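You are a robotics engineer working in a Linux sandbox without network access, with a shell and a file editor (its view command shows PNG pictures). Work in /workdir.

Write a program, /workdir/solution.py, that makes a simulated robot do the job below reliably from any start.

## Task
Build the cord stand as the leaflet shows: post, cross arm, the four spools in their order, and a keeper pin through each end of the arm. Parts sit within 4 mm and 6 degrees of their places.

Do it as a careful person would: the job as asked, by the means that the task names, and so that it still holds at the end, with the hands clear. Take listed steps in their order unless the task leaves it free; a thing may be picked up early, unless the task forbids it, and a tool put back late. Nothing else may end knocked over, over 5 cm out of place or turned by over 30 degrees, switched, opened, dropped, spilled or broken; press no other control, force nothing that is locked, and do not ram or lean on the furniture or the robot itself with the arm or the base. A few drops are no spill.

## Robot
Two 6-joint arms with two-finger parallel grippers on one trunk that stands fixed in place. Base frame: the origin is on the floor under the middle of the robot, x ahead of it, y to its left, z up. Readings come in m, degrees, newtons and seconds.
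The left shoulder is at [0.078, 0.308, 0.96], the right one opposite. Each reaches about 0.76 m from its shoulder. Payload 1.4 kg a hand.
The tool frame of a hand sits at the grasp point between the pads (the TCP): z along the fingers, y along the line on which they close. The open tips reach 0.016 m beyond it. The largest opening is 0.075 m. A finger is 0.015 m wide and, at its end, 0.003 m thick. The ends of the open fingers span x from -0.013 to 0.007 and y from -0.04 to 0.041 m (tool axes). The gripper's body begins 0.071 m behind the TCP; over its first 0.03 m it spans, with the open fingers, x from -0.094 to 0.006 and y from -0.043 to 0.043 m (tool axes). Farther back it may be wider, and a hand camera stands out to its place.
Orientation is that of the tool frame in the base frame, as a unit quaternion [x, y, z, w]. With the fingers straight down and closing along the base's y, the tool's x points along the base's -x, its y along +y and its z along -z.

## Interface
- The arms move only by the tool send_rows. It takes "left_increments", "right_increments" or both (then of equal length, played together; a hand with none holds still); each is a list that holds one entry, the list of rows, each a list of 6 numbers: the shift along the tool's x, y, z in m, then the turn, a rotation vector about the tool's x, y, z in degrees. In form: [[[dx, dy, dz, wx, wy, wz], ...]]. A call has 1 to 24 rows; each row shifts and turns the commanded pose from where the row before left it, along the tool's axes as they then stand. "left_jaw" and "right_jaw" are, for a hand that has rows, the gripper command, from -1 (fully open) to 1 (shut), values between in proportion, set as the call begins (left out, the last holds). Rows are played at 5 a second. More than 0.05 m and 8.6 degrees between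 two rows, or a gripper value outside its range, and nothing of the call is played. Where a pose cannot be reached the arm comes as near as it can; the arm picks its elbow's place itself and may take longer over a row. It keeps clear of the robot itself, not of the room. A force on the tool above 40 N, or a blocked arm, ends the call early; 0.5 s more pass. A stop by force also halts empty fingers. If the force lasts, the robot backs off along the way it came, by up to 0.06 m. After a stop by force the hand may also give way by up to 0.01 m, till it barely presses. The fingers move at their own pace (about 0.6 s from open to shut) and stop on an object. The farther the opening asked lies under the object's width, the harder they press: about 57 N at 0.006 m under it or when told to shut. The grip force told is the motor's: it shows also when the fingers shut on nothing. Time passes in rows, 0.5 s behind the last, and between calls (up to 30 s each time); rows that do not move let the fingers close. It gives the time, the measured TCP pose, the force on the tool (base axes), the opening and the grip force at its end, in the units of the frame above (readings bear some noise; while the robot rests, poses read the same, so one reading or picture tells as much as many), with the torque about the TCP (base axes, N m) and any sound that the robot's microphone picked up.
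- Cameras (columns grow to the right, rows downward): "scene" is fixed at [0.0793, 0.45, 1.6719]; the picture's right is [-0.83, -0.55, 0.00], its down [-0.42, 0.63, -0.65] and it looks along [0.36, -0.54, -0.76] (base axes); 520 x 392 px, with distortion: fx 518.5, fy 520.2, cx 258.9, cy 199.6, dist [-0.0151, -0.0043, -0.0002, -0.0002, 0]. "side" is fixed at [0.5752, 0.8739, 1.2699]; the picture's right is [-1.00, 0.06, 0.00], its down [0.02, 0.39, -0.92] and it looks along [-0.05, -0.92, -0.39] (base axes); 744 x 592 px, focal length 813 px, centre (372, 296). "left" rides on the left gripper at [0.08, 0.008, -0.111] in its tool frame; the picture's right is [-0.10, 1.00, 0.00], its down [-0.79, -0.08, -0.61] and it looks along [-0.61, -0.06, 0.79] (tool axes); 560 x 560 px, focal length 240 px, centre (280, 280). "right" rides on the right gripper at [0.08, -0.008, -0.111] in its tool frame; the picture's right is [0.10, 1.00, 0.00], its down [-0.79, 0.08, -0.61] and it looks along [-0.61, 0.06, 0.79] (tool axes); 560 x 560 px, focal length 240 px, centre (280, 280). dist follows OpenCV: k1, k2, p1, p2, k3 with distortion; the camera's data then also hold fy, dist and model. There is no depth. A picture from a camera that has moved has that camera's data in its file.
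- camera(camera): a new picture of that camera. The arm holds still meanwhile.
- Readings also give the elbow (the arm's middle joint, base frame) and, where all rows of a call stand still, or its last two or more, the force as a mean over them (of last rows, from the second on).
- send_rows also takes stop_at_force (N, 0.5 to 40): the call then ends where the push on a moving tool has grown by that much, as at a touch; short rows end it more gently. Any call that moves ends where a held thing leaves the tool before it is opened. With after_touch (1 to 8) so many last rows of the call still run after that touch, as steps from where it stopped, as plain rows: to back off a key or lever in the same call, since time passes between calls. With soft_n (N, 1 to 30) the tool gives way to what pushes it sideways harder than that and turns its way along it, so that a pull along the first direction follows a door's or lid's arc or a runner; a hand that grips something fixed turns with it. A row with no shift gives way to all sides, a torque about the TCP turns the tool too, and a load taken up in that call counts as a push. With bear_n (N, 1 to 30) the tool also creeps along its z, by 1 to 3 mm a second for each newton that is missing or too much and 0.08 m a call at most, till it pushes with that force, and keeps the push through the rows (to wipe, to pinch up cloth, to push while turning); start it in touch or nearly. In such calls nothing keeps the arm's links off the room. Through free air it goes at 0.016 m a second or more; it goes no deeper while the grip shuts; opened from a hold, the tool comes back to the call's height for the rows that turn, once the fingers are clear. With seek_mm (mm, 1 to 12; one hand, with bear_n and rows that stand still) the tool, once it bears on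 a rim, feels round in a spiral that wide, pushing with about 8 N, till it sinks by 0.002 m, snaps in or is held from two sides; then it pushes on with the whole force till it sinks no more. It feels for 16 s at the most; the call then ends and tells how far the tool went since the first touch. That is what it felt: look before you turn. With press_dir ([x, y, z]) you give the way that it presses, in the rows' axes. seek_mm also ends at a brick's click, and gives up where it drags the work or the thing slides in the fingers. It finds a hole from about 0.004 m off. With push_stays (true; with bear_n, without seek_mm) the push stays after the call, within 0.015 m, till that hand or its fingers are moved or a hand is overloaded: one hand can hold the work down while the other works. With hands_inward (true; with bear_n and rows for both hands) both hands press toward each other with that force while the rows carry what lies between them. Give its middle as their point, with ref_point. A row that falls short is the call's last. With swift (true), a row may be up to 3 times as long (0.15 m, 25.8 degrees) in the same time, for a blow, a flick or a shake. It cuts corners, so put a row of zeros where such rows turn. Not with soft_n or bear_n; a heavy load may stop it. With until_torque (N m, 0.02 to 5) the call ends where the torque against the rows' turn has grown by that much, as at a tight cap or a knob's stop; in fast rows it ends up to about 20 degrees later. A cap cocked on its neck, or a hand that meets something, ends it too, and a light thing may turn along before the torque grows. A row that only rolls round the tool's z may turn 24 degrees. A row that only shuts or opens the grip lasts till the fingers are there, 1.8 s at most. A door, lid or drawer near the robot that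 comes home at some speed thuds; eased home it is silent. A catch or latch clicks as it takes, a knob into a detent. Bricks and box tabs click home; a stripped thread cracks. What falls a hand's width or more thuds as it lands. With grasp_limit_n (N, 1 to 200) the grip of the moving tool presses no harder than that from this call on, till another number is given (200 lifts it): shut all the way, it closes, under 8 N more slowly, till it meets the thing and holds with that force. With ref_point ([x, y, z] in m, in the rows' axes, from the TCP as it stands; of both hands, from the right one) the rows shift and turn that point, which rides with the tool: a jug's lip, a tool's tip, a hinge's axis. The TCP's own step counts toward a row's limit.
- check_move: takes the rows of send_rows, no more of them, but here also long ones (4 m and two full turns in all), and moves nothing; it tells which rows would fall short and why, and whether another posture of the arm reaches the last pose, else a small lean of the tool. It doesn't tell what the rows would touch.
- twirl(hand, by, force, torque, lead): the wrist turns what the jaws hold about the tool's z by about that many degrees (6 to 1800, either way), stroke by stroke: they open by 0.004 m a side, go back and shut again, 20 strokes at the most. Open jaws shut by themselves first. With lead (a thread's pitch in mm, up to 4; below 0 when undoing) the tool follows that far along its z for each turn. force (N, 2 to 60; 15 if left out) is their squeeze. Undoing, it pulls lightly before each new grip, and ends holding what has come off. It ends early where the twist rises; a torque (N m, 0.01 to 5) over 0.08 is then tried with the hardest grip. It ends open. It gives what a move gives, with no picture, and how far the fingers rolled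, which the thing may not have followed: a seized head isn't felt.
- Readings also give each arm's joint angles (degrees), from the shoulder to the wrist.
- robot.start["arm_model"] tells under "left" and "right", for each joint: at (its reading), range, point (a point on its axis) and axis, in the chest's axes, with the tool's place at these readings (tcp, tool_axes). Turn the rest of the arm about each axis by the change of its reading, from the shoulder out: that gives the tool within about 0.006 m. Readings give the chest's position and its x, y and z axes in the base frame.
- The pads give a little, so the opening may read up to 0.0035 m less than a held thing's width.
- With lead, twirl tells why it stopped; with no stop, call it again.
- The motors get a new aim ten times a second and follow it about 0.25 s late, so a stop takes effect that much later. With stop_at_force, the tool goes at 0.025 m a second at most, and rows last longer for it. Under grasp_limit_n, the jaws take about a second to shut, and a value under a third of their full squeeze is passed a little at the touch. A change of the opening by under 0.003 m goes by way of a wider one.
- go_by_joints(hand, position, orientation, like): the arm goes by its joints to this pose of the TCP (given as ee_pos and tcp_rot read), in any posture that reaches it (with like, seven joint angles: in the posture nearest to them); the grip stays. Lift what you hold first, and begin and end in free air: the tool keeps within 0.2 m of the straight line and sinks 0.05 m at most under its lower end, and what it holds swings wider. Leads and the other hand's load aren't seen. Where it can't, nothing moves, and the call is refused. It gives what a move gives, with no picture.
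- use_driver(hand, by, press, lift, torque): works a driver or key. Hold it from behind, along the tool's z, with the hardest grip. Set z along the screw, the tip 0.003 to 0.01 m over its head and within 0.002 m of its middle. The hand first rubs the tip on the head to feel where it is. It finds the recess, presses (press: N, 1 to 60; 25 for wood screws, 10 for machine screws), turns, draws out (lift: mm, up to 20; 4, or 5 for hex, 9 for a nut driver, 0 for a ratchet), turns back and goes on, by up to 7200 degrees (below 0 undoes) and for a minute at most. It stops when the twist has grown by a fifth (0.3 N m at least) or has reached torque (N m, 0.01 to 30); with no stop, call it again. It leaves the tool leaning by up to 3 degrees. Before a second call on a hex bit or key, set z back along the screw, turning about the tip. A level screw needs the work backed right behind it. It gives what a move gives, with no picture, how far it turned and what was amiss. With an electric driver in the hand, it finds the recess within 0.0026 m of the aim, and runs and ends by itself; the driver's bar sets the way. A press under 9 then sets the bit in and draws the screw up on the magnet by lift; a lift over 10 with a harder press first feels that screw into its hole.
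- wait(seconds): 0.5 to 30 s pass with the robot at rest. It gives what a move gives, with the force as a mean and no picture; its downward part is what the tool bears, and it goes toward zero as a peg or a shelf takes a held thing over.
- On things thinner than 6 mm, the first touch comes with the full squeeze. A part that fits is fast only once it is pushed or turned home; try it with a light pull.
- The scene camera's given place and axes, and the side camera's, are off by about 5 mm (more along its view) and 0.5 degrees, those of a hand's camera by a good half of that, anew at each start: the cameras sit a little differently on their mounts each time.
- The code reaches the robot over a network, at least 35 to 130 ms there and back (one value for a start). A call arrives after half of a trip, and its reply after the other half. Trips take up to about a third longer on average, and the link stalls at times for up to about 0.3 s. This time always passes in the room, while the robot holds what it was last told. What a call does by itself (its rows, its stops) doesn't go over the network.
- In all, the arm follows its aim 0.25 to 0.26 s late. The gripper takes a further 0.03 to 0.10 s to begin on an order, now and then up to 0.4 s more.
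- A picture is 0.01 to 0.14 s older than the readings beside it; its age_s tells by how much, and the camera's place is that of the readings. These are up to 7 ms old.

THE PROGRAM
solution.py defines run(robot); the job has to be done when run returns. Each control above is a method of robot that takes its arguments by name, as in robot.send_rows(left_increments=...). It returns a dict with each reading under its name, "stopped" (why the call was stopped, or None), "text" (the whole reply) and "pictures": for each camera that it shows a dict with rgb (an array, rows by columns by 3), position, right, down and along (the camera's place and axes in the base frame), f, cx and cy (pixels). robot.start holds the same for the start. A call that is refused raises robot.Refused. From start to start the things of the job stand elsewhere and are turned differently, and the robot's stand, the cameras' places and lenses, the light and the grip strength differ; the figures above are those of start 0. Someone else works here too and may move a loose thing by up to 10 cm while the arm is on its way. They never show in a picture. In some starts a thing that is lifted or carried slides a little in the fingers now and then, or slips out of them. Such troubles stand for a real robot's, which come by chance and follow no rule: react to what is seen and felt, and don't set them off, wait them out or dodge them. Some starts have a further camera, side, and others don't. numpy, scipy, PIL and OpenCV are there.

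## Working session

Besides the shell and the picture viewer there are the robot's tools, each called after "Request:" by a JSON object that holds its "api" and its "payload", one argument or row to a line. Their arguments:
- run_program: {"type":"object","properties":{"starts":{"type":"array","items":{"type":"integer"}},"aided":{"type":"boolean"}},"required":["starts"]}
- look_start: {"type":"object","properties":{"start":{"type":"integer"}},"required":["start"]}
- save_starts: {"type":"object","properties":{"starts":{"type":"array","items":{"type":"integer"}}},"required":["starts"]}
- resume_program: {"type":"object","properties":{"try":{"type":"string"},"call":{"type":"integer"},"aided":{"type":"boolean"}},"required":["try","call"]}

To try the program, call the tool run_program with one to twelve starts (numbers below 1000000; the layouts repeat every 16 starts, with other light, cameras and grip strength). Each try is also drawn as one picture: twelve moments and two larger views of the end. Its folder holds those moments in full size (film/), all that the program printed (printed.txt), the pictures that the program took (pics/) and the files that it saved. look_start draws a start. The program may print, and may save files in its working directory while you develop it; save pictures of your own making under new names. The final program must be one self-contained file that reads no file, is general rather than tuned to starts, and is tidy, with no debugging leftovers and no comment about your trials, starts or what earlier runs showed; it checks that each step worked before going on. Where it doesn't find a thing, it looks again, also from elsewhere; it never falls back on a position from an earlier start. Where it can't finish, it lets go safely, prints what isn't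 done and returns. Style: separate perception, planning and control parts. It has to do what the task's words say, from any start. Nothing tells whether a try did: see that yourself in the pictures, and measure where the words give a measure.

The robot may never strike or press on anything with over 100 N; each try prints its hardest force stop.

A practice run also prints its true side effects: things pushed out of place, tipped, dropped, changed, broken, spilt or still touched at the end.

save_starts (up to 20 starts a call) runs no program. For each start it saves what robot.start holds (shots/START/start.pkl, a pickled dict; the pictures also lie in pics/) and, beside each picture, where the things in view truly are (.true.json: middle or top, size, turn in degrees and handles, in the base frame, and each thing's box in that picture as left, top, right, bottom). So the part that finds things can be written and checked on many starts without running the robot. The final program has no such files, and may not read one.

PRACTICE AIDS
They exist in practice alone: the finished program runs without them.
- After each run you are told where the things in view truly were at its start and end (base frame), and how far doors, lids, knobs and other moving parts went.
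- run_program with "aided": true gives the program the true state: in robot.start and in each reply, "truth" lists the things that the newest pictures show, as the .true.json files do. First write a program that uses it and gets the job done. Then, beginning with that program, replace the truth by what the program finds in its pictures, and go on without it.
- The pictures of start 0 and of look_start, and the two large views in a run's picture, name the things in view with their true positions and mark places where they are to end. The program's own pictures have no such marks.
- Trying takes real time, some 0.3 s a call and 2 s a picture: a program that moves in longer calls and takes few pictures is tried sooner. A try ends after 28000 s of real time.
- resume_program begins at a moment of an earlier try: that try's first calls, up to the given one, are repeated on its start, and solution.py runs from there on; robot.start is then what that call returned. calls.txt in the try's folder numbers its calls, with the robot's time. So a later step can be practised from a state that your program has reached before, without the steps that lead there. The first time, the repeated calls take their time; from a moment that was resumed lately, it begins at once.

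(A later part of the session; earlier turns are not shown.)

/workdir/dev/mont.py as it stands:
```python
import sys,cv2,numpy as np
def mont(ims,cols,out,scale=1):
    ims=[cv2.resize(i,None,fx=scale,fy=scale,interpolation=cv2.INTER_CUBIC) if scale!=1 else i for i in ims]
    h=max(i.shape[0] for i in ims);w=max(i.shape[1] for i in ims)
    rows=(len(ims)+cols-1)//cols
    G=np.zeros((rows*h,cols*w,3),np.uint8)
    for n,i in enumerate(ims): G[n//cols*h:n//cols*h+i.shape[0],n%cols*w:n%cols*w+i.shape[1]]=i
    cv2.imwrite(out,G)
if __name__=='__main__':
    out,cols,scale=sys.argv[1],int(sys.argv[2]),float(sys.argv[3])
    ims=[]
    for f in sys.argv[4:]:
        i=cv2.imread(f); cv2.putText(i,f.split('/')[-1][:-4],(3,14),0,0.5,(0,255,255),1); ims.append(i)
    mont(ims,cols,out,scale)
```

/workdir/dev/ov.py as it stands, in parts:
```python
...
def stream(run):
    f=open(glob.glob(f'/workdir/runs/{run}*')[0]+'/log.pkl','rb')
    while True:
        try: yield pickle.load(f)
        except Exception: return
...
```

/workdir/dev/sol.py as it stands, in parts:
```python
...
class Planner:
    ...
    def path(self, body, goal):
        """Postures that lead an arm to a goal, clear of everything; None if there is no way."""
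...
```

Request:
{"api": "run_program", "payload": {
  "starts": [159,160,161,162,163,164,165,166,167,168,169,170]
}}

```text
start 159: the program ran to its end; ended at 705 s after 359 calls; force stops 0; side effects: none; picture: runs/027_start159/film.png
truly, at the start (base frame, m): stand post middle [0.35, -0.275, 0.811], turned -90.0 degrees; cross arm middle [0.568, -0.336, 0.763], turned -54.0 degrees; black cord spool middle [0.276, -0.038, 0.764], turned 107.0 degrees; red cord spool middle [0.444, 0.174, 0.773], turned 87.0 degrees; green cord spool middle [0.299, 0.255, 0.764], turned 158.0 degrees; blue cord spool middle [0.555, 0.202, 0.768], turned 172.0 degrees; keeper pin middle [0.382, -0.27, 0.756], turned 151.0 degrees; keeper pin middle [0.317, -0.456, 0.755], turned 171.0 degrees; stand foot middle [0.385, -0.125, 0.767], turned -90.0 degrees; blue work board middle [0.425, -0.125, 0.756], turned -90.0 degrees
truly, at the end (base frame, m): stand post middle [0.385, -0.125, 0.819], turned -90.0 degrees; cross arm middle [0.385, -0.125, 0.881], turned 91.0 degrees; black cord spool middle [0.385, -0.088, 0.887], turned 91.0 degrees; red cord spool middle [0.386, -0.162, 0.887], turned 91.0 degrees; green cord spool middle [0.385, -0.048, 0.887], turned 91.0 degrees; blue cord spool middle [0.386, -0.202, 0.887], turned 91.0 degrees; keeper pin middle [0.387, -0.235, 0.891], turned -167.0 degrees; keeper pin middle [0.384, -0.013, 0.891], turned 71.0 degrees; stand foot middle [0.385, -0.125, 0.767], turned -90.0 degrees
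truly, parts that move: brown mailer front wall turns from 90 (shut) to 0 (open) degrees: 0 at the start, 0 to 0 on the way, 0 at the end
The cord stand is built.

start 160: the program ran to its end; ended at 945 s after 473 calls; force stops 0; side effects: none; picture: runs/027_start160/film.png
truly, at the start (base frame, m): stand post middle [0.45, -0.225, 0.811], turned -90.0 degrees; cross arm middle [0.635, -0.197, 0.768], turned -179.0 degrees; black cord spool middle [0.591, 0.049, 0.773], turned 60.0 degrees; red cord spool middle [0.393, 0.108, 0.768], turned 19.0 degrees; green cord spool middle [0.694, -0.068, 0.764], turned -98.0 degrees; blue cord spool middle [0.505, 0.204, 0.773], turned -49.0 degrees; keeper pin middle [0.504, -0.272, 0.756], turned 132.0 degrees; keeper pin middle [0.512, -0.405, 0.756], turned 158.0 degrees; stand foot middle [0.485, -0.075, 0.767], turned -90.0 degrees; blue work board middle [0.525, -0.075, 0.756], turned -90.0 degrees
truly, at the end (base frame, m): stand post middle [0.517, -0.033, 0.819], turned -58.0 degrees; cross arm middle [0.517, -0.033, 0.881], turned -57.0 degrees; black cord spool middle [0.497, -0.002, 0.887], turned 123.0 degrees; red cord spool middle [0.538, -0.064, 0.887], turned 123.0 degrees; green cord spool middle [0.476, 0.032, 0.887], turned 123.0 degrees; blue cord spool middle [0.56, -0.099, 0.887], turned -57.0 degrees; keeper pin middle [0.457, 0.06, 0.891], turned 108.0 degrees; keeper pin middle [0.578, -0.126, 0.891], turned -162.0 degrees
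Trying again (red spool): a part has been moved.
The cord stand is built.

start 161: the program ran to its end; ended at 689 s after 337 calls; force stops 0; side effects: none; picture: runs/027_start161/film.png
truly, at the start (base frame, m): stand post middle [0.4, -0.175, 0.811], turned -90.0 degrees; cross arm middle [0.527, -0.272, 0.768], turned -85.0 degrees; black cord spool middle [0.328, -0.045, 0.764], turned 109.0 degrees; red cord spool middle [0.309, 0.096, 0.764], turned -125.0 degrees; green cord spool middle [0.572, 0.036, 0.773], turned -27.0 degrees; blue cord spool middle [0.345, 0.257, 0.769], turned 22.0 degrees; keeper pin middle [0.423, -0.221, 0.756], turned 45.0 degrees; keeper pin middle [0.319, -0.268, 0.759], turned 45.0 degrees; stand foot middle [0.435, -0.025, 0.767], turned -90.0 degrees; blue work board middle [0.475, -0.025, 0.756], turned -90.0 degrees
truly, at the end (base frame, m): stand post middle [0.435, -0.025, 0.819], turned -90.0 degrees; cross arm middle [0.435, -0.025, 0.881], turned -90.0 degrees; black cord spool middle [0.435, 0.012, 0.887], turned 90.0 degrees; red cord spool middle [0.435, -0.062, 0.887], turned -90.0 degrees; green cord spool middle [0.435, 0.052, 0.887], turned -90.0 degrees; blue cord spool middle [0.435, -0.103, 0.887], turned -89.0 degrees; keeper pin middle [0.436, 0.085, 0.891], turned 158.0 degrees; keeper pin middle [0.435, -0.137, 0.891], turned 66.0 degrees
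The cord stand is built.

start 162: the program ran to its end; ended at 694 s after 346 calls; force stops 0; side effects: none; picture: runs/027_start162/film.png
truly, at the start (base frame, m): stand post middle [0.4, -0.125, 0.811], turned -90.0 degrees; cross arm middle [0.311, -0.123, 0.759], turned 100.0 degrees; black cord spool middle [0.392, 0.332, 0.774], turned 139.0 degrees; red cord spool middle [0.311, 0.187, 0.764], turned -2.0 degrees; green cord spool middle [0.59, 0.294, 0.773], turned -86.0 degrees; blue cord spool middle [0.305, 0.109, 0.764], turned 158.0 degrees; keeper pin middle [0.329, 0.048, 0.759], turned 105.0 degrees; keeper pin middle [0.329, -0.322, 0.759], turned 54.0 degrees; stand foot middle [0.435, 0.025, 0.767], turned -90.0 degrees; blue work board middle [0.475, 0.025, 0.756], turned -90.0 degrees
truly, at the end (base frame, m): stand post middle [0.435, 0.025, 0.819], turned -90.0 degrees; cross arm middle [0.435, 0.025, 0.881], turned 90.0 degrees; black cord spool middle [0.435, 0.062, 0.887], turned 90.0 degrees; red cord spool middle [0.435, -0.012, 0.887], turned -90.0 degrees; green cord spool middle [0.435, 0.103, 0.887], turned -90.0 degrees; blue cord spool middle [0.435, -0.052, 0.887], turned -90.0 degrees; keeper pin middle [0.435, -0.085, 0.891], turned 130.0 degrees; keeper pin middle [0.436, 0.137, 0.891], turned 30.0 degrees
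Trying again (red spool): a part has been moved.
Trying again (red spool): stopped in row 7 (left hand): the held thing left the tool; the commanded pose is now the measured one.
The cord stand is built.

start 163: the program ran to its end; ended at 657 s after 339 calls; force stops 0; side effects: none; picture: runs/027_start163/film.png
truly, at the start (base frame, m): stand post middle [0.35, -0.125, 0.811], turned -90.0 degrees; cross arm middle [0.534, -0.097, 0.768], turned 101.0 degrees; black cord spool middle [0.559, 0.361, 0.768], turned -139.0 degrees; red cord spool middle [0.597, 0.219, 0.764], turned 25.0 degrees; green cord spool middle [0.248, -0.017, 0.764], turned -83.0 degrees; blue cord spool middle [0.576, 0.082, 0.764], turned 129.0 degrees; keeper pin middle [0.432, -0.173, 0.756], turned -12.0 degrees; keeper pin middle [0.304, -0.341, 0.759], turned -172.0 degrees; stand foot middle [0.385, 0.025, 0.767], turned -90.0 degrees; blue work board middle [0.425, 0.025, 0.756], turned -90.0 degrees
truly, at the end (base frame, m): stand post middle [0.385, 0.025, 0.819], turned -90.0 degrees; cross arm middle [0.385, 0.025, 0.881], turned 90.0 degrees; black cord spool middle [0.385, 0.062, 0.887], turned 90.0 degrees; red cord spool middle [0.385, -0.012, 0.887], turned -90.0 degrees; green cord spool middle [0.385, 0.102, 0.887], turned -90.0 degrees; blue cord spool middle [0.385, -0.052, 0.887], turned 90.0 degrees; keeper pin middle [0.385, 0.137, 0.891], turned -117.0 degrees; keeper pin middle [0.385, -0.086, 0.891], turned -135.0 degrees
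Trying again (left keeper pin): a part has been moved.
The cord stand is built.

start 164: the program ran to its end; ended at 760 s after 388 calls; force stops 0; side effects: none; picture: runs/027_start164/film.png
truly, at the start (base frame, m): stand post middle [0.35, -0.125, 0.811], turned -90.0 degrees; cross arm middle [0.555, -0.085, 0.766], turned 57.0 degrees; black cord spool middle [0.283, 0.312, 0.768], turned 161.0 degrees; red cord spool middle [0.517, 0.071, 0.773], turned 83.0 degrees; green cord spool middle [0.257, 0.236, 0.764], turned 117.0 degrees; blue cord spool middle [0.368, 0.17, 0.773], turned -162.0 degrees; keeper pin middle [0.438, -0.083, 0.755], turned -76.0 degrees; keeper pin middle [0.253, -0.266, 0.759], turned -71.0 degrees; stand foot middle [0.385, 0.025, 0.767], turned -90.0 degrees; blue work board middle [0.425, 0.025, 0.756], turned -90.0 degrees
truly, at the end (base frame, m): stand post middle [0.385, 0.025, 0.819], turned -90.0 degrees; cross arm middle [0.385, 0.025, 0.881], turned 90.0 degrees; black cord spool middle [0.386, 0.062, 0.887], turned 90.0 degrees; red cord spool middle [0.385, -0.012, 0.887], turned 90.0 degrees; green cord spool middle [0.386, 0.102, 0.887], turned 90.0 degrees; blue cord spool middle [0.385, -0.052, 0.887], turned 90.0 degrees; keeper pin middle [0.386, 0.136, 0.891], turned -157.0 degrees; keeper pin middle [0.385, -0.087, 0.891], turned -86.0 degrees
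truly, parts that move: brown mailer front wall turns from 90 (shut) to 0 (open) degrees: 0 at the start, 0 to 0 on the way, 0 at the end; brown mailer left front ear turns from 90 (shut) to 0 (open) degrees: -0 at the start, -0 to -0 on the way, -0 at the end
Trying again (green spool): stopped in row 7 (left hand): the held thing left the tool; the commanded pose is now the measured one.
Trying again (left keeper pin): the keeper pin or its seat doesn't show where it should.
The cord stand is built.

start 165: the program ran to its end; ended at 693 s after 342 calls; force stops 0; side effects: none; picture: runs/027_start165/film.png
truly, at the start (base frame, m): stand post middle [0.4, -0.275, 0.811], turned -90.0 degrees; cross arm middle [0.615, -0.153, 0.764], turned -49.0 degrees; black cord spool middle [0.607, 0.156, 0.768], turned -142.0 degrees; red cord spool middle [0.371, 0.019, 0.773], turned -158.0 degrees; green cord spool middle [0.319, -0.053, 0.764], turned -1.0 degrees; blue cord spool middle [0.365, 0.229, 0.768], turned 119.0 degrees; keeper pin middle [0.415, -0.239, 0.756], turned 112.0 degrees; keeper pin middle [0.341, -0.381, 0.759], turned -29.0 degrees; stand foot middle [0.435, -0.125, 0.767], turned -90.0 degrees; blue work board middle [0.475, -0.125, 0.756], turned -90.0 degrees
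truly, at the end (base frame, m): stand post middle [0.435, -0.125, 0.819], turned -90.0 degrees; cross arm middle [0.435, -0.125, 0.881], turned -90.0 degrees; black cord spool middle [0.435, -0.088, 0.887], turned 90.0 degrees; red cord spool middle [0.435, -0.162, 0.887], turned -90.0 degrees; green cord spool middle [0.435, -0.048, 0.887], turned 90.0 degrees; blue cord spool middle [0.435, -0.203, 0.887], turned 90.0 degrees; keeper pin middle [0.435, -0.014, 0.891], turned 158.0 degrees; keeper pin middle [0.436, -0.236, 0.891], turned 92.0 degrees
The cord stand is built.

start 166: the program ran to its end; ended at 1765 s after 564 calls; force stops 0; side effects: twine arm is still touched; picture: runs/027_start166/film.png
truly, at the start (base frame, m): stand post middle [0.35, -0.175, 0.811], turned -90.0 degrees; cross arm middle [0.564, -0.26, 0.765], turned -136.0 degrees; black cord spool middle [0.558, 0.099, 0.768], turned -6.0 degrees; red cord spool middle [0.259, 0.012, 0.764], turned 146.0 degrees; green cord spool middle [0.322, 0.169, 0.773], turned -66.0 degrees; blue cord spool middle [0.641, 0.184, 0.764], turned -60.0 degrees; keeper pin middle [0.389, -0.209, 0.755], turned 136.0 degrees; keeper pin middle [0.315, -0.279, 0.755], turned -141.0 degrees; stand foot middle [0.385, -0.025, 0.767], turned -90.0 degrees; blue work board middle [0.425, -0.025, 0.756], turned -90.0 degrees
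truly, at the end (base frame, m): stand post middle [0.385, -0.025, 0.819], turned -90.0 degrees; cross arm middle [0.274, -0.494, 0.979], turned 165.0 degrees; black cord spool middle [0.558, 0.099, 0.768], turned -6.0 degrees; red cord spool middle [0.259, 0.012, 0.764], turned 146.0 degrees; green cord spool middle [0.322, 0.169, 0.773], turned -66.0 degrees; blue cord spool middle [0.641, 0.184, 0.764], turned -60.0 degrees; keeper pin middle [0.389, -0.209, 0.755], turned 136.0 degrees; keeper pin middle [0.315, -0.279, 0.755], turned -141.0 degrees
Trying again (cross arm): the cross arm lies otherwise than planned.
Trying again (cross arm): a part has been moved.
Trying again (cross arm): a part has been moved.
Trying again (cross arm): the cross arm was not found.
Trying again (cross arm): the cross arm was not found.
Trying again (cross arm): the cross arm was not found.
Trying again (cross arm): the cross arm was not found.
Trying again (cross arm): the cross arm was not found.
Trying again (cross arm): the cross arm was not found.
Trying again (cross arm): the cross arm was not found.
Trying again (cross arm): the cross arm was not found.
Trying again (cross arm): the cross arm was not found.
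Giving up: the cross arm was not found.
Not in place: cross arm, red spool, black spool, blue spool, green spool, right keeper pin, left keeper pin.

start 167: the program ran to its end; ended at 649 s after 340 calls; force stops 0; side effects: none; picture: runs/027_start167/film.png
truly, at the start (base frame, m): stand post middle [0.45, -0.125, 0.811], turned -90.0 degrees; cross arm middle [0.662, -0.109, 0.764], turned -99.0 degrees; black cord spool middle [0.456, 0.468, 0.765], turned -143.0 degrees; red cord spool middle [0.498, 0.27, 0.773], turned 38.0 degrees; green cord spool middle [0.363, 0.132, 0.764], turned 131.0 degrees; blue cord spool middle [0.487, 0.189, 0.773], turned 58.0 degrees; keeper pin middle [0.542, -0.231, 0.755], turned -168.0 degrees; keeper pin middle [0.454, -0.287, 0.755], turned 60.0 degrees; stand foot middle [0.485, 0.025, 0.767], turned -90.0 degrees; blue work board middle [0.525, 0.025, 0.756], turned -90.0 degrees
truly, at the end (base frame, m): stand post middle [0.485, 0.026, 0.819], turned -90.0 degrees; cross arm middle [0.486, 0.025, 0.881], turned -90.0 degrees; black cord spool middle [0.486, 0.062, 0.887], turned 90.0 degrees; red cord spool middle [0.486, -0.012, 0.887], turned -90.0 degrees; green cord spool middle [0.485, 0.102, 0.887], turned 90.0 degrees; blue cord spool middle [0.486, -0.053, 0.887], turned -90.0 degrees; keeper pin middle [0.486, -0.085, 0.891], turned 169.0 degrees; keeper pin middle [0.485, 0.136, 0.891], turned 121.0 degrees
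The cord stand is built.

start 168: the program ran to its end; ended at 839 s after 432 calls; force stops 0; side effects: none; picture: runs/027_start168/film.png
truly, at the start (base frame, m): stand post middle [0.35, -0.125, 0.811], turned -90.0 degrees; cross arm middle [0.612, -0.085, 0.759], turned 94.0 degrees; black cord spool middle [0.38, 0.155, 0.773], turned -102.0 degrees; red cord spool middle [0.542, 0.403, 0.764], turned -116.0 degrees; green cord spool middle [0.327, 0.233, 0.773], turned -117.0 degrees; blue cord spool middle [0.599, 0.11, 0.764], turned -38.0 degrees; keeper pin middle [0.404, -0.215, 0.756], turned -164.0 degrees; keeper pin middle [0.263, -0.272, 0.759], turned -76.0 degrees; stand foot middle [0.385, 0.025, 0.767], turned -90.0 degrees; blue work board middle [0.425, 0.025, 0.756], turned -90.0 degrees
truly, at the end (base frame, m): stand post middle [0.385, 0.025, 0.819], turned -91.0 degrees; cross arm middle [0.385, 0.025, 0.881], turned 90.0 degrees; black cord spool middle [0.385, 0.062, 0.887], turned -90.0 degrees; red cord spool middle [0.385, -0.012, 0.887], turned 90.0 degrees; green cord spool middle [0.385, 0.102, 0.887], turned 90.0 degrees; blue cord spool middle [0.385, -0.052, 0.887], turned -90.0 degrees; keeper pin middle [0.385, -0.085, 0.891], turned -179.0 degrees; keeper pin middle [0.386, 0.136, 0.891], turned 91.0 degrees
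Trying again (left keeper pin): the keeper pin can't be reached.
Trying again (left keeper pin): stopped in row 17 (right hand): the held thing left the tool; the commanded pose is now the measured one.
Trying again (left keeper pin): the keeper pin lies otherwise than planned.
The cord stand is built.

start 169: the program ran to its end; ended at 745 s after 359 calls; force stops 0; side effects: none; picture: runs/027_start169/film.png
truly, at the start (base frame, m): stand post middle [0.35, -0.075, 0.811], turned -90.0 degrees; cross arm middle [0.486, -0.221, 0.768], turned -116.0 degrees; black cord spool middle [0.354, 0.456, 0.76], turned -69.0 degrees; red cord spool middle [0.506, 0.387, 0.773], turned -23.0 degrees; green cord spool middle [0.401, 0.256, 0.774], turned 114.0 degrees; blue cord spool middle [0.583, 0.213, 0.764], turned -147.0 degrees; keeper pin middle [0.35, -0.15, 0.769], turned -90.0 degrees; keeper pin middle [0.3, -0.187, 0.759], turned 101.0 degrees; stand foot middle [0.385, 0.075, 0.767], turned -90.0 degrees; blue work board middle [0.425, 0.075, 0.756], turned -90.0 degrees
truly, at the end (base frame, m): stand post middle [0.385, 0.075, 0.819], turned -90.0 degrees; cross arm middle [0.386, 0.075, 0.881], turned -90.0 degrees; black cord spool middle [0.386, 0.112, 0.887], turned 90.0 degrees; red cord spool middle [0.386, 0.038, 0.887], turned -90.0 degrees; green cord spool middle [0.386, 0.153, 0.887], turned 90.0 degrees; blue cord spool middle [0.386, -0.002, 0.887], turned -90.0 degrees; keeper pin middle [0.386, 0.186, 0.891], turned -110.0 degrees; keeper pin middle [0.386, -0.036, 0.891], turned 116.0 degrees
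Trying again (blue spool): stopped in row 15 (left hand): the held thing left the tool; the commanded pose is now the measured one.
Trying again (blue spool): the blue spool lies otherwise than planned.
The cord stand is built.

start 170: the program ran to its end; ended at 913 s after 419 calls; force stops 0; side effects: none; picture: runs/027_start170/film.png
truly, at the start (base frame, m): stand post middle [0.45, -0.075, 0.811], turned -90.0 degrees; cross arm middle [0.621, -0.049, 0.768], turned 111.0 degrees; black cord spool middle [0.367, 0.053, 0.764], turned 113.0 degrees; red cord spool middle [0.612, 0.297, 0.773], turned 110.0 degrees; green cord spool middle [0.544, 0.406, 0.771], turned -80.0 degrees; blue cord spool middle [0.687, 0.197, 0.76], turned -109.0 degrees; keeper pin middle [0.468, -0.109, 0.755], turned 107.0 degrees; keeper pin middle [0.578, -0.233, 0.755], turned 125.0 degrees; stand foot middle [0.485, 0.075, 0.767], turned -90.0 degrees; blue work board middle [0.525, 0.075, 0.756], turned -90.0 degrees
truly, at the end (base frame, m): stand post middle [0.485, 0.075, 0.819], turned -90.0 degrees; cross arm middle [0.485, 0.075, 0.881], turned 89.0 degrees; black cord spool middle [0.485, 0.112, 0.887], turned 89.0 degrees; red cord spool middle [0.484, 0.038, 0.887], turned -91.0 degrees; green cord spool middle [0.486, 0.154, 0.887], turned 89.0 degrees; blue cord spool middle [0.483, -0.002, 0.887], turned -91.0 degrees; keeper pin middle [0.486, 0.186, 0.891], turned 20.0 degrees; keeper pin middle [0.483, -0.036, 0.891], turned 26.0 degrees
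Trying again (blue spool): a part has been moved.
Trying again (blue spool): the blue spool has slid in the fingers.
Trying again (green spool): the green spool has slid in the fingers.
The cord stand is built.
```

```bash
cd /workdir && grep -nE "FOOT|TROUBLE|text|fetch|forestall|deliver|ANCHOR|roundabout|RESULT|ease" runs/027_start160/notes.txt | cut -c1-190 | head -50
```

```text
13:[ 18   37s p08]    ease green spool [6.3 6.1 6.1 4.7 6.4 6.4]
14:[ 18   37s p08] fetch post right True 0.2 width 22.0 0.0 0.0
16:[ 27   78s p10] deliver post ('right', True, np.float64(0.0))
36:[ 53  117s p22] RESULT post [ 0.3 -0.  -0.1 -0.1 -0.1 -0.1]
37:[ 53  117s p22]    ease green spool [6.6 6.5 6.5 4.8 6.1]
38:[ 53  117s p22] fetch cross arm right True 1.15 width 34.0 0.0 0.19
44:[ 67  143s p24] deliver cross arm ('right', True, np.float64(0.7))
68:[101  200s p36] RESULT cross arm [-0.2 -0.1  0.9  0.3 -0.2 -0.1]
69:[101  200s p36]    ease green spool [7.5 7.3 7.3 5.2]
70:[101  200s p36] forestall green spool right 8.51
77:[123  244s p40] fetch red spool right True 0.13 width 44.0 0.0 0.0
82:[126  253s p41] TROUBLE a part has been moved
84:[126  253s p41] fetch red spool right True 0.42 width 44.0 0.0 0.0
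93:[138  275s p43] deliver red spool ('right', True, np.float64(0.0))
117:[166  331s p53] RESULT red spool [-1.6 -0.   0.2 -0.4  0.3  0. ]
118:[166  331s p53] fetch black spool left True 3.21 width 44.0 0.13 0.0
124:[183  366s p55] deliver black spool ('left', True, np.float64(0.0))
149:[211  420s p65] RESULT black spool [ 1.8 -0.6  0.2 -0.  -0.1 -0. ]
150:[211  420s p65] fetch blue spool left True 2.23 width 44.0 1.64 0.42
157:[220  439s p67] deliver blue spool ('left', True, np.float64(0.2))
182:[252  493s p79] RESULT blue spool [-3.1 -0.5  2.2  0.5 -1.1  0. ]
183:[252  493s p79] fetch green spool right True 0.12 width 44.0 0.04 0.0
185:[263  520s p81] deliver green spool ('right', True, np.float64(0.0))
208:[296  575s p95] RESULT green spool [ 1.7 -0.3  1.6 -0.6 -0.2  0. ]
209:[296  575s p95] fetch keeper pin right True 1.27 width 12.8 0.0 0.3
211:[309  606s p97] deliver keeper pin ('right', True, np.float64(0.6))
222:[328  641s p105] RESULT right keeper pin [ 0.5  2.   0.9 -2.9  0.5 -0. ]
223:[328  641s p105] fetch keeper pin right True 8.41 width 12.8 0.48 6.65
224:[328  641s p105]    roundabout
225:[330  654s p105] ANCHOR [ 0.1  1.  -1.9  1.2 -0.  -0.1]
228:[339  667s p107] deliver keeper pin ('right', True, np.float64(2.9))
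229:[339  667s p107]    roundabout
247:[369  721s p117] RESULT left keeper pin [ 0.3  0.9 -0.1 -1.6  0.5 -0. ]
260:[378  748s p119] RESULT post [ 0.2 -0.   0.  -0.1 -0.3  0. ]
261:[378  748s p119] RESULT cross arm [-0.2 -0.3  0.4  0.1  0.   0.8]
262:[378  748s p119] RESULT red spool [-1.3  0.   1.5 -0.1  0.2  0. ]
263:[378  748s p119] RESULT black spool [ 1.2  0.2  0.2 -0.2  0.1  0. ]
265:[391  782s p121] text None right hand out of reach, approached as far as the arm can: row 2 (row 2: joint 6 at its end (1 is at the shoulder); short by 0.003 m and 2.0 degrees)
275:[399  792s p125] FOOT 0.04 388.22 (np.float64(0.055470718615424325), np.float64(376.61054611639156)) [ 2.6  2.6  0.  -0.   0.  -0.5]
276:[399  792s p125] FOOT 0.04 388.22 (np.float64(0.9677681254841891), np.float64(488.28888244537535)) [32.8 42.4  0.  -0.  -0.  32.1]
281:[410  814s p127] text None right hand out of reach, approached as far as the arm can: row 7 (row 7: joint 6 at its end (1 is at the shoulder); short by 0.027 m and 3.0 degrees)
295:[433  854s p132] RESULT blue spool [-0.9  0.6  0.6  0.7  0.1 -0. ]
296:[433  854s p132] RESULT green spool [ 1.1  0.6  0.1 -0.2  0.1  0. ]
297:[433  854s p132] RESULT right keeper pin [-0.1  0.4 -0.4 -1.2  0.2 -0. ]
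298:[433  854s p132] RESULT left keeper pin [ 0.1  0.4 -1.1 -1.1 -0.3  0. ]
311:[441  879s p134] RESULT post [ 0.2 -0.   0.  -0.1 -0.3  0. ]
312:[441  879s p134] RESULT cross arm [-0.3  0.   0.6 -0.1  0.1  1.3]
313:[441  879s p134] RESULT red spool [-1.5  0.1  0.2 -0.4  0.5 -0. ]
314:[441  879s p134] RESULT black spool [ 1.3  0.3  0.5  0.1 -0.1  0. ]
315:[441  879s p134] RESULT blue spool [-1.1  0.3  0.8  0.6 -0.1 -0. ]
```

View /workdir/runs/027_start160/film.png

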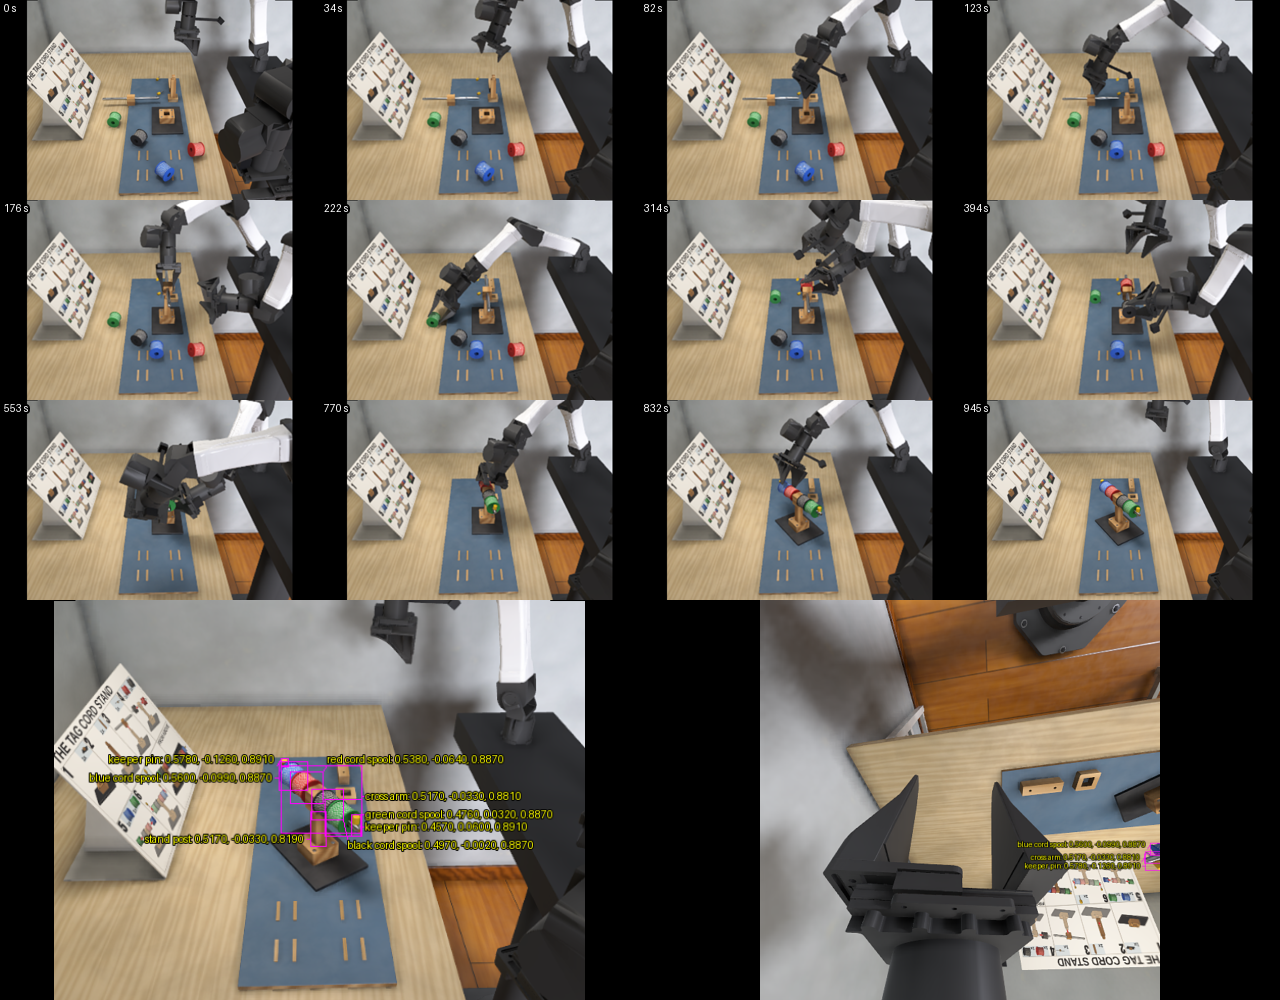

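```bash
cd /workdir && sed -n '248,296p' runs/027_start160/notes.txt | cut -c1-200; cat > /tmp/c.py <<'E'
import sys; sys.path.insert(0,'/workdir/dev')
import ov, numpy as np
np.set_printoptions(precision=1,suppress=True,linewidth=200)
run,side,a,b=sys.argv[1],sys.argv[2],int(sys.argv[3]),int(sys.argv[4]); n=0
for name,kw,r in ov.stream(run):
    if name in('start','overlay','snap','command'): continue
    n+=1
    if a<=n<=b and name!='camera':
        k=[k for k in kw if k.endswith('increments')]
        print(n,name[:4],k and (k[0][0],len(kw[k[0]][0])),kw.get(side+'_jaw',''),np.array(r[side+'_ee_pos'])*1000,np.array(r[side+'_joint angles'])[[0,1,3,4,5,6]],'F',np.array(r[side+'_wrist_force']),round(r[side+'_grip_width']*1000))
E
python /tmp/c.py 027_start160 right 378 400
```

```text
[374  736s p118] look left True 0.89 1193 [-0.4 -0.7 -0.3  0.1 -0.1  0.2]
[378  748s p119] audit cross arm 0.93 [-0.2 -0.3  0.4  0.1  0.   0.8]
[378  748s p119] audit red spool 0.95 [-1.3  0.   1.5 -0.1  0.2  0. ]
[378  748s p119] audit black spool 0.97 [ 1.2  0.2  0.2 -0.2  0.1  0. ]
[378  748s p119]       measure blue spool built 0.83 494 [ 1.9  0.8  0.1 -0.4  0.9  0. ]
[378  748s p119] audit blue spool 0.83 [-1.2  0.3  2.3  0.  -0.3  0. ]
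[378  748s p119]       measure green spool built 0.92 527 [-0.6  0.9 -1.5  0.4  0.2  0. ]
[378  748s p119] audit green spool 0.92 [ 1.1  0.6  0.1 -0.2  0.1  0. ]
[378  748s p119]       measure keeper pin built 0.81 173 [-0.6 -1.1 -1.4  1.8 -0.3  0. ]
[378  748s p119] audit keeper pin 0.81 [-0.1  0.4 -0.4 -1.2  0.2 -0. ]
[378  748s p119] audit keeper pin 0.84 [ 0.1  0.4 -1.1 -1.1 -0.3  0. ]
[378  748s p119] askew [ 0.1  0.2  0.4 -0.2  0.2  0.9]
[378  748s p119] RESULT post [ 0.2 -0.   0.  -0.1 -0.3  0. ]
[378  748s p119] RESULT cross arm [-0.2 -0.3  0.4  0.1  0.   0.8]
[378  748s p119] RESULT red spool [-1.3  0.   1.5 -0.1  0.2  0. ]
[378  748s p119] RESULT black spool [ 1.2  0.2  0.2 -0.2  0.1  0. ]
[387  765s p121]    jaws right 46.6
[391  782s p121] text None right hand out of reach, approached as far as the arm can: row 2 (row 2: joint 6 at its end (1 is at the shoulder); short by 0.003 m and 2.0 degrees)
[395  787s p122] look right True 0.78 1367 [-0.3 -0.   0.  -0.   0.   0. ]
[395  787s p122]       measure cross arm built 0.09 218 [0. 0. 0. 0. 0. 0.]
[395  787s p122]    in seat 0.03 11 [ 0.   0.  17.6 -0.   0.   0. ]
[395  787s p122]    in seat 0.03 11 [ 0.   0.  17.6 -0.   0.   0. ]
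[395  787s p122] find blue spool  False False
[396  787s p123] look scene True 0.83 1195 [0. 0. 0. 0. 0. 0.]
[397  787s p124] look side True 0.91 1839 [0. 0. 0. 0. 0. 0.]
[397  787s p124]    in seat 0.08 11 [-0.  -0.   8.9 -0.1  0.4  0. ]
[397  787s p124] find blue spool  False False
[399  792s p125] FOOT 0.04 388.22 (np.float64(0.055470718615424325), np.float64(376.61054611639156)) [ 2.6  2.6  0.  -0.   0.  -0.5]
[399  792s p125] FOOT 0.04 388.22 (np.float64(0.9677681254841891), np.float64(488.28888244537535)) [32.8 42.4  0.  -0.  -0.  32.1]
[399  792s p125] look right True 0.97 488 [-0.2 -0.1  0.3  0.  -0.   0. ]
[399  792s p125]    in seat 0.96 1 [-1.8  1.8  8.1 -0.5 -0.4  0. ]
[407  805s p127]       reach 4 calls, miss [ 0.7 -0.   0.5] [-0.1 -0.   0.2]
[408  807s p127]    jaws right 43.7
[410  814s p127] text None right hand out of reach, approached as far as the arm can: row 7 (row 7: joint 6 at its end (1 is at the shoulder); short by 0.027 m and 3.0 degrees)
[414  820s p128] look right True 0.88 997 [-0.2 -0.5 -0.2  0.  -0.   0. ]
[414  820s p128]       measure cross arm built 0.72 252 [-0.3  0.3  0.9  0.  -0.5  3.3]
[414  820s p128]    in seat 0.85 11 [-1.   0.5  4.2  1.1  0.  -0. ]
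[425  842s p130]       reach 4 calls, miss [-0.3 -0.5 -1.2] [-0.2 -0.1 -0.2]
[426  844s p130]    jaws right 43.7
[427  846s p130] slid [ 3.7 -0.3] [-0.2 -0.5 -1.4]
[428  848s p130] pushed [ 3.1 -5.5] [-0.2 -0.7 -0.5]
[430  849s p131] look right True 0.88 955 [-0.4 -0.4  0.3  0.1 -0.1  0. ]
[430  849s p131]       measure cross arm built 0.77 377 [ 2.5 -0.4 -0.7  0.3  2.1 -3.7]
[430  849s p131]       measure blue spool held 0.74 325 [ 0.6  0.1 -1.7  0.5  1.7  0. ]
[430  849s p131]    miss [ 0.9  0.  -0.5] [-0.3  3.1  0.6] True 0.74 base [ 1.5 -0.1  0.6  0.3  1.6  0.4]
[433  854s p132]       measure cross arm built 0.76 269 [-2.6 -0.2 -0.3 -0.2 -1.8  0.8]
[433  854s p132]    in seat 0.92 1 [-0.9  0.6  0.6  0.7  0.1 -0. ]
[433  854s p132] RESULT blue spool [-0.9  0.6  0.6  0.7  0.1 -0. ]
[433  854s p132] RESULT green spool [ 1.1  0.6  0.1 -0.2  0.1  0. ]
379 send ('r', 19)  [ 473.7 -150.4  943.3] [ 32.5  33.8  74.5  63.1 111.2 -61.3] F [-1.4 -1.6 -0.6] 33
380 send ('r', 4) -0.7066666666666668 [ 473.8 -150.5  943.4] [ 32.5  33.8  74.5  63.1 111.2 -61.3] F [-1.5 -1.  -0.5] 64
382 send ('r', 9)  [ 485.5 -155.4  914.1] [ 31.1  36.1  77.6  57.  110.9 -63. ] F [ 0.5  0.3 -0.6] 64
383 send ('r', 5)  [ 484.2 -156.8  912.9] [ 31.   35.6  78.6  56.4 110.9 -63. ] F [ 0.1  0.4 -1.4] 64
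385 send ('r', 7)  [ 492.7 -160.6  893. ] [ 30.   37.9  79.4  53.  110.6 -64.1] F [ 0.  -0.9 -0.2] 64
386 send ('r', 5)  [ 492.6 -159.1  891.4] [ 30.1  37.9  79.8  52.4 110.5 -64.1] F [ 0.6  0.3 -0.3] 64
387 send ('r', 4) 1.0 [ 492.6 -159.   891.5] [ 30.2  37.9  79.8  52.4 110.5 -64.1] F [1.2 0.5 0.4] 47
388 send ('r', 24)  [ 503.  -155.6  897.9] [ 31.7  33.2  89.9  40.7 115.2 -79.6] F [ 4.2  2.  -0.7] 47
389 send ('r', 24)  [ 519.5 -129.1  909.6] [ 33.5  27.9 101.2  21.8 115.6 -98.9] F [ 6.5  6.5 -0.7] 47
390 send ('r', 24)  [ 517.  -120.4  919.2] [  35.1   26.3  103.9   18.8  118.2 -107. ] F [6.4 3.9 1.5] 47
391 send ('r', 24)  [ 516.4 -120.6  920.1] [  35.3   26.3  103.9   19.   118.8 -107.2] F [5.7 3.5 1.7] 47
392 go_b []  [ 518.7 -119.1  920.5] [  35.1   26.4  103.7   17.8  118.  -104.5] F [ 4.1  1.5 -4. ] 47
393 send ('r', 4) -0.7066666666666668 [ 519.6 -118.9  921.2] [  35.    26.4  103.7   18.   118.2 -106.7] F [-0.6 -1.   0. ] 64
394 send ('r', 11)  [ 486.7 -129.   963.7] [  36.7   16.1  107.9   24.2  119.1 -105.1] F [0.6 0.  0. ] 64
398 send ('r', 12)  [ 460.3 -178.4  994.7] [  21.9    6.7  100.3   46.8   87.8 -100.5] F [-0.2  1.  -0.5] 64
400 send ('r', 11)  [ 536.7 -129.6  915.7] [ 22.7  19.5 115.4  -1.3  84.4 -98.7] F [-0.3 -0.4 -0.1] 64
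```

```bash
cd /workdir && sed -n '/RESULT post/,$p' runs/027_start166/notes.txt | grep -vE "look (left|right) True (0.9|1.0)" | head -42 | cut -c1-170
```

```text
[ 52  120s p20] RESULT post [-0.1  0.  -0.5  0.2 -0.1  0.4]
[ 52  120s p20] fetch cross arm right True 0.71 width 34.0 0.0 0.0
[ 55  127s p21]       measure cross arm loose 0.79 808 [-0.5  2.4 -0.2 -6.4  4.1  0.3]
[ 57  130s p22] look right True 0.89 403 [-0.7 -0.2 -0.3  0.1 -0.1 -0.1]
[ 57  130s p22]       measure black spool loose 0.62 117 [-0.1  0.   0.  -0.   0.   0. ]
[ 57  130s p22]       colours black spool 0.54 True
[ 57  130s p22] TROUBLE the cross arm lies otherwise than planned
[ 57  130s p22] fetch cross arm right True 1.5 width 12.0 0.0 0.0
[ 60  136s p23] look right True 0.89 444 [ 0.2  0.3  0.  -0.1  0.  -0.1]
[ 60  136s p23]       measure cross arm loose 0.23 677 [0. 0. 0. 0. 0. 0.]
[ 60  136s p23]       colours cross arm -0.44 False
[ 60  136s p23] find cross arm near False False
[ 60  136s p23] TROUBLE a part has been moved
[ 60  136s p23] find cross arm  False False
[ 62  142s p24] look scene True 0.77 358 [0. 0. 0. 0. 0. 0.]
[ 63  142s p25] look side True 0.93 868 [0. 0. 0. 0. 0. 0.]
[ 63  142s p25] find cross arm  True [ 257.9 -622.1   11.5]
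[ 63  142s p25] fetch cross arm right True 3.57 width 12.0 1.41 0.26
[ 65  150s p26] look right True 0.0 0 [0. 0. 0. 0. 0. 0.]
[ 65  150s p26]       measure cross arm loose 0.43 802 [0. 0. 0. 0. 0. 0.]
[ 65  150s p26]       colours cross arm -0.15 False
[ 65  150s p26] find cross arm near False False
[ 65  150s p26] TROUBLE a part has been moved
[ 65  150s p26] find cross arm  False False
[ 66  155s p26] ANCHOR [-0.1 -0.4 -0.3 -2.1  0.  -0.1]
[ 67  155s p27] look scene True 0.8 358 [0. 0. 0. 0. 0. 0.]
[ 68  155s p28] look side True 0.95 868 [0. 0. 0. 0. 0. 0.]
[ 68  155s p28] find cross arm  False False
[ 70  162s p28] ANCHOR [ 0.  -1.1 -0.5 -1.7  0.8 -0.2]
[ 71  162s p29] look right True 0.0 0 [0. 0. 0. 0. 0. 0.]
[ 71  162s p29] find cross arm  False False
[ 73  168s p29] ANCHOR [ 0.1 -1.1 -0.3 -1.7  0.6 -0.2]
[ 74  168s p30] find cross arm  False False
[ 78  181s p31] look right True 0.0 0 [0. 0. 0. 0. 0. 0.]
[ 78  181s p31] find cross arm  False False
[ 81  194s p32] find cross arm  False False
[ 83  201s p33]       measure keeper pin loose 0.7 95 [-0.  -0.  -0.3  0.2 -0.3 -0. ]
[ 83  201s p33]       colours keeper pin 0.63 True
[ 83  201s p33] find cross arm  False False
[ 85  208s p34] find cross arm  False False
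[ 87  216s p35] find cross arm  False False
[ 89  222s p36] find cross arm  False False
```

View /workdir/runs/027_start166/film.png

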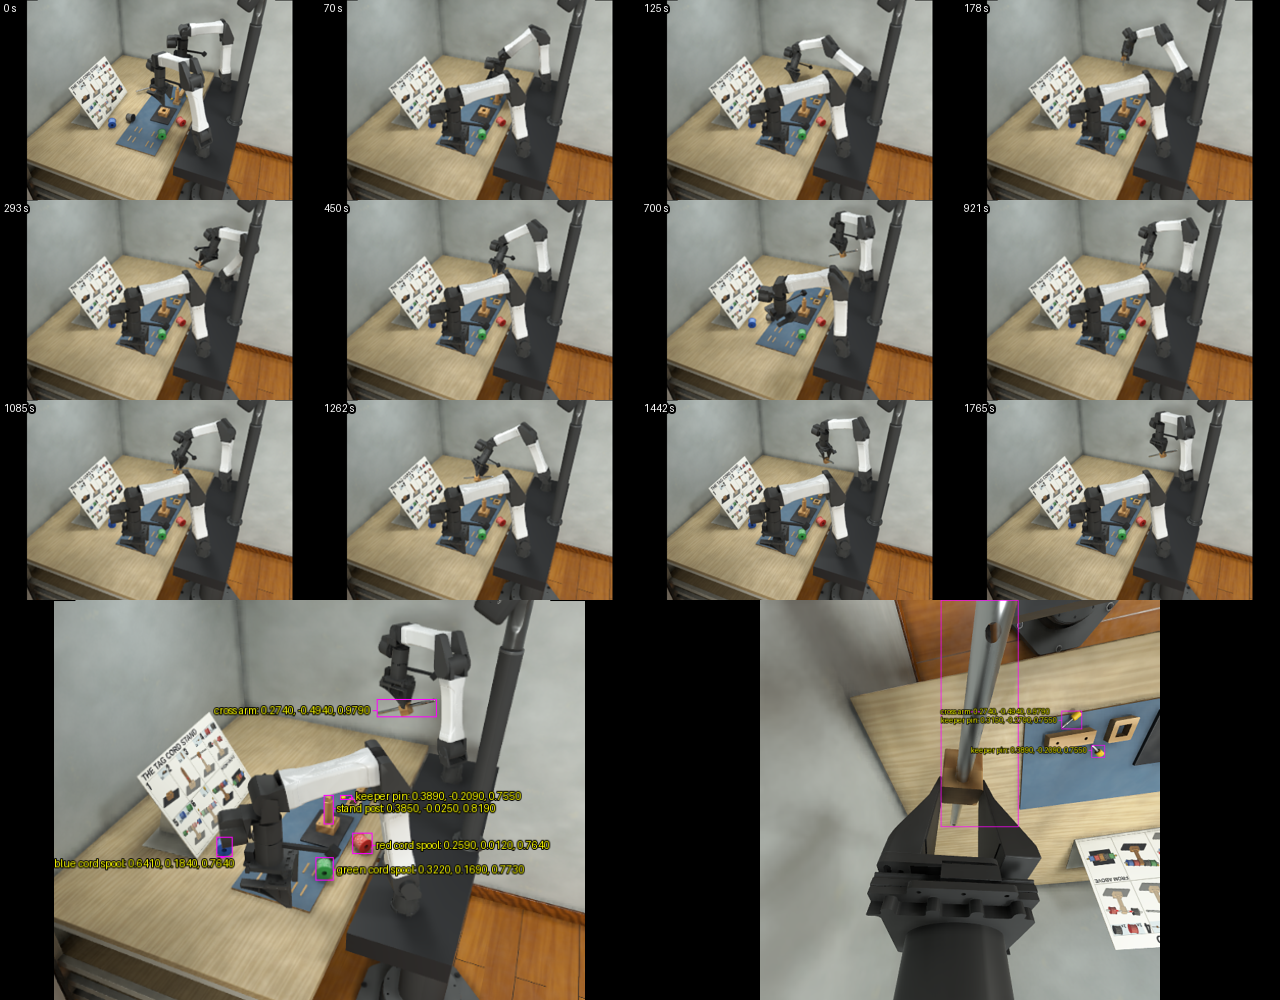

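```bash
cd /workdir && cat > /tmp/gf.py <<'E'
import sys; sys.path.insert(0,'/workdir/dev')
import ov, numpy as np, glob
F=[]
for run in sorted(glob.glob('/workdir/runs/027_*')):
    n=0
    for name,kw,r in ov.stream(run.split('/')[-1]):
        if name in('start','overlay','snap','command'): continue
        n+=1
        for s in('left','right'):
            j=kw.get(s+'_jaw')
            if j is not None and j<1:
                f=r[s+'_grasp_force']; F.append(f)
                if f>1.5: print(run[-8:],n,s,'asked',round((1-j)*37.5,1),'reads',r[s+'_grip_width']*1000,'force',f)
print(len(F),np.percentile(F,[50,99]))
E
python /tmp/gf.py; grep -B14 -A3 "doesn't show" runs/027_start164/notes.txt | grep -v "look .* True" | cut -c1-165; echo; grep -B3 -A22 "can't be reached" runs/027_start168/notes.txt | grep -E "TROUBLE|find|fetch|deliver|RESULT|jaws" | cut -c1-140
```

```text
start166 58 right asked 32.0 reads 34.0 force 15.6
179 [0.1 0.2]
[334  654s p106] deliver keeper pin ('right', True, np.float64(0.2))
[336  664s p106]    watch cost 2.15
[337  669s p106] watcher True True
[339  669s p108]    miss [ 5.4  3.2 43.6] [-0.8 -0.4 -0.9] True 0.79 base [-0.3 -0.5  0.5 -0.  -0.4  0.6]
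[343  676s p108]       reach 4 calls, miss [-0.1 -0.4 -1. ] [-0.1 -0.1 -0.1]
[345  676s p110]       measure cross arm built 0.47 376 [0. 0. 0. 0. 0. 0.]
[345  676s p110]       measure keeper pin held 0.72 216 [ 0.  -0.   0.1 -0.  -0.4 -0. ]
[345  676s p110]    miss [-0.3 -0.9 25.8] [ 0.2 -0.4  0.1] False 0.72 base [-0.3 -0.5  0.5 -0.  -0.4  0.6]
[351  687s p110]       reach 6 calls, miss [-0.6 -2.6 -3. ] [-0.  -0.5 -0.2]
[353  687s p112]       measure cross arm built 0.4 409 [0. 0. 0. 0. 0. 0.]
[353  687s p112]       measure keeper pin held 0.69 214 [ 0.   0.  -0.1 -0.  -0.  -0. ]
[353  687s p112]    miss [-2.4  2.  22.7] [-0.2  0.6  0.3] False 0.69 base [-0.3 -0.5  0.5 -0.  -0.4  0.6]
[356  690s p114]       measure cross arm built 0.44 368 [0. 0. 0. 0. 0. 0.]
[356  690s p114]    miss [ 0.6 -0.4 26. ] [ 0.1 -0.6  0.1] False 0.74 base [-0.3 -0.5  0.5 -0.  -0.4  0.6]
[357  692s p114] TROUBLE the keeper pin or its seat doesn't show where it should
[358  694s p114]    jaws right 11.5
[358  694s p114] deliver keeper pin ('right', True, np.float64(0.6))
[360  702s p114]    watch cost 2.39

[368  698s p123] RESULT right keeper pin [ 0.3 -0.5  0.8  0.8  0.1 -0. ]
[368  698s p123] TROUBLE the keeper pin can't be reached
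[370  698s p125] find keeper pin  False False
[372  704s p126] find keeper pin  True [ -76.8 -116.6    7.1]
[372  704s p126] fetch keeper pin right False 16.1 width 3.7 9.57 0.0
[382  724s p128]    jaws right 2.4
[383  727s p128] deliver keeper pin ('right', np.False_, np.float64(3.6))
[384  734s p128] TROUBLE stopped in row 17 (right hand): the held thing left the tool; the commanded pose is now the measured one
[386  736s p128]    jaws right 0.0
[388  736s p130] find keeper pin  True [  32.  -330.7    5.4]
[388  736s p130] fetch keeper pin right True 1.32 width 12.8 0.0 0.41
[392  750s p131] find keeper pin near True [  22.1 -311.5    6.1]
[392  750s p131] TROUBLE the keeper pin lies otherwise than planned
[392  750s p131] fetch keeper pin right True 3.15 width 12.8 0.2 1.93
[401  770s p133]    jaws right 11.4
```

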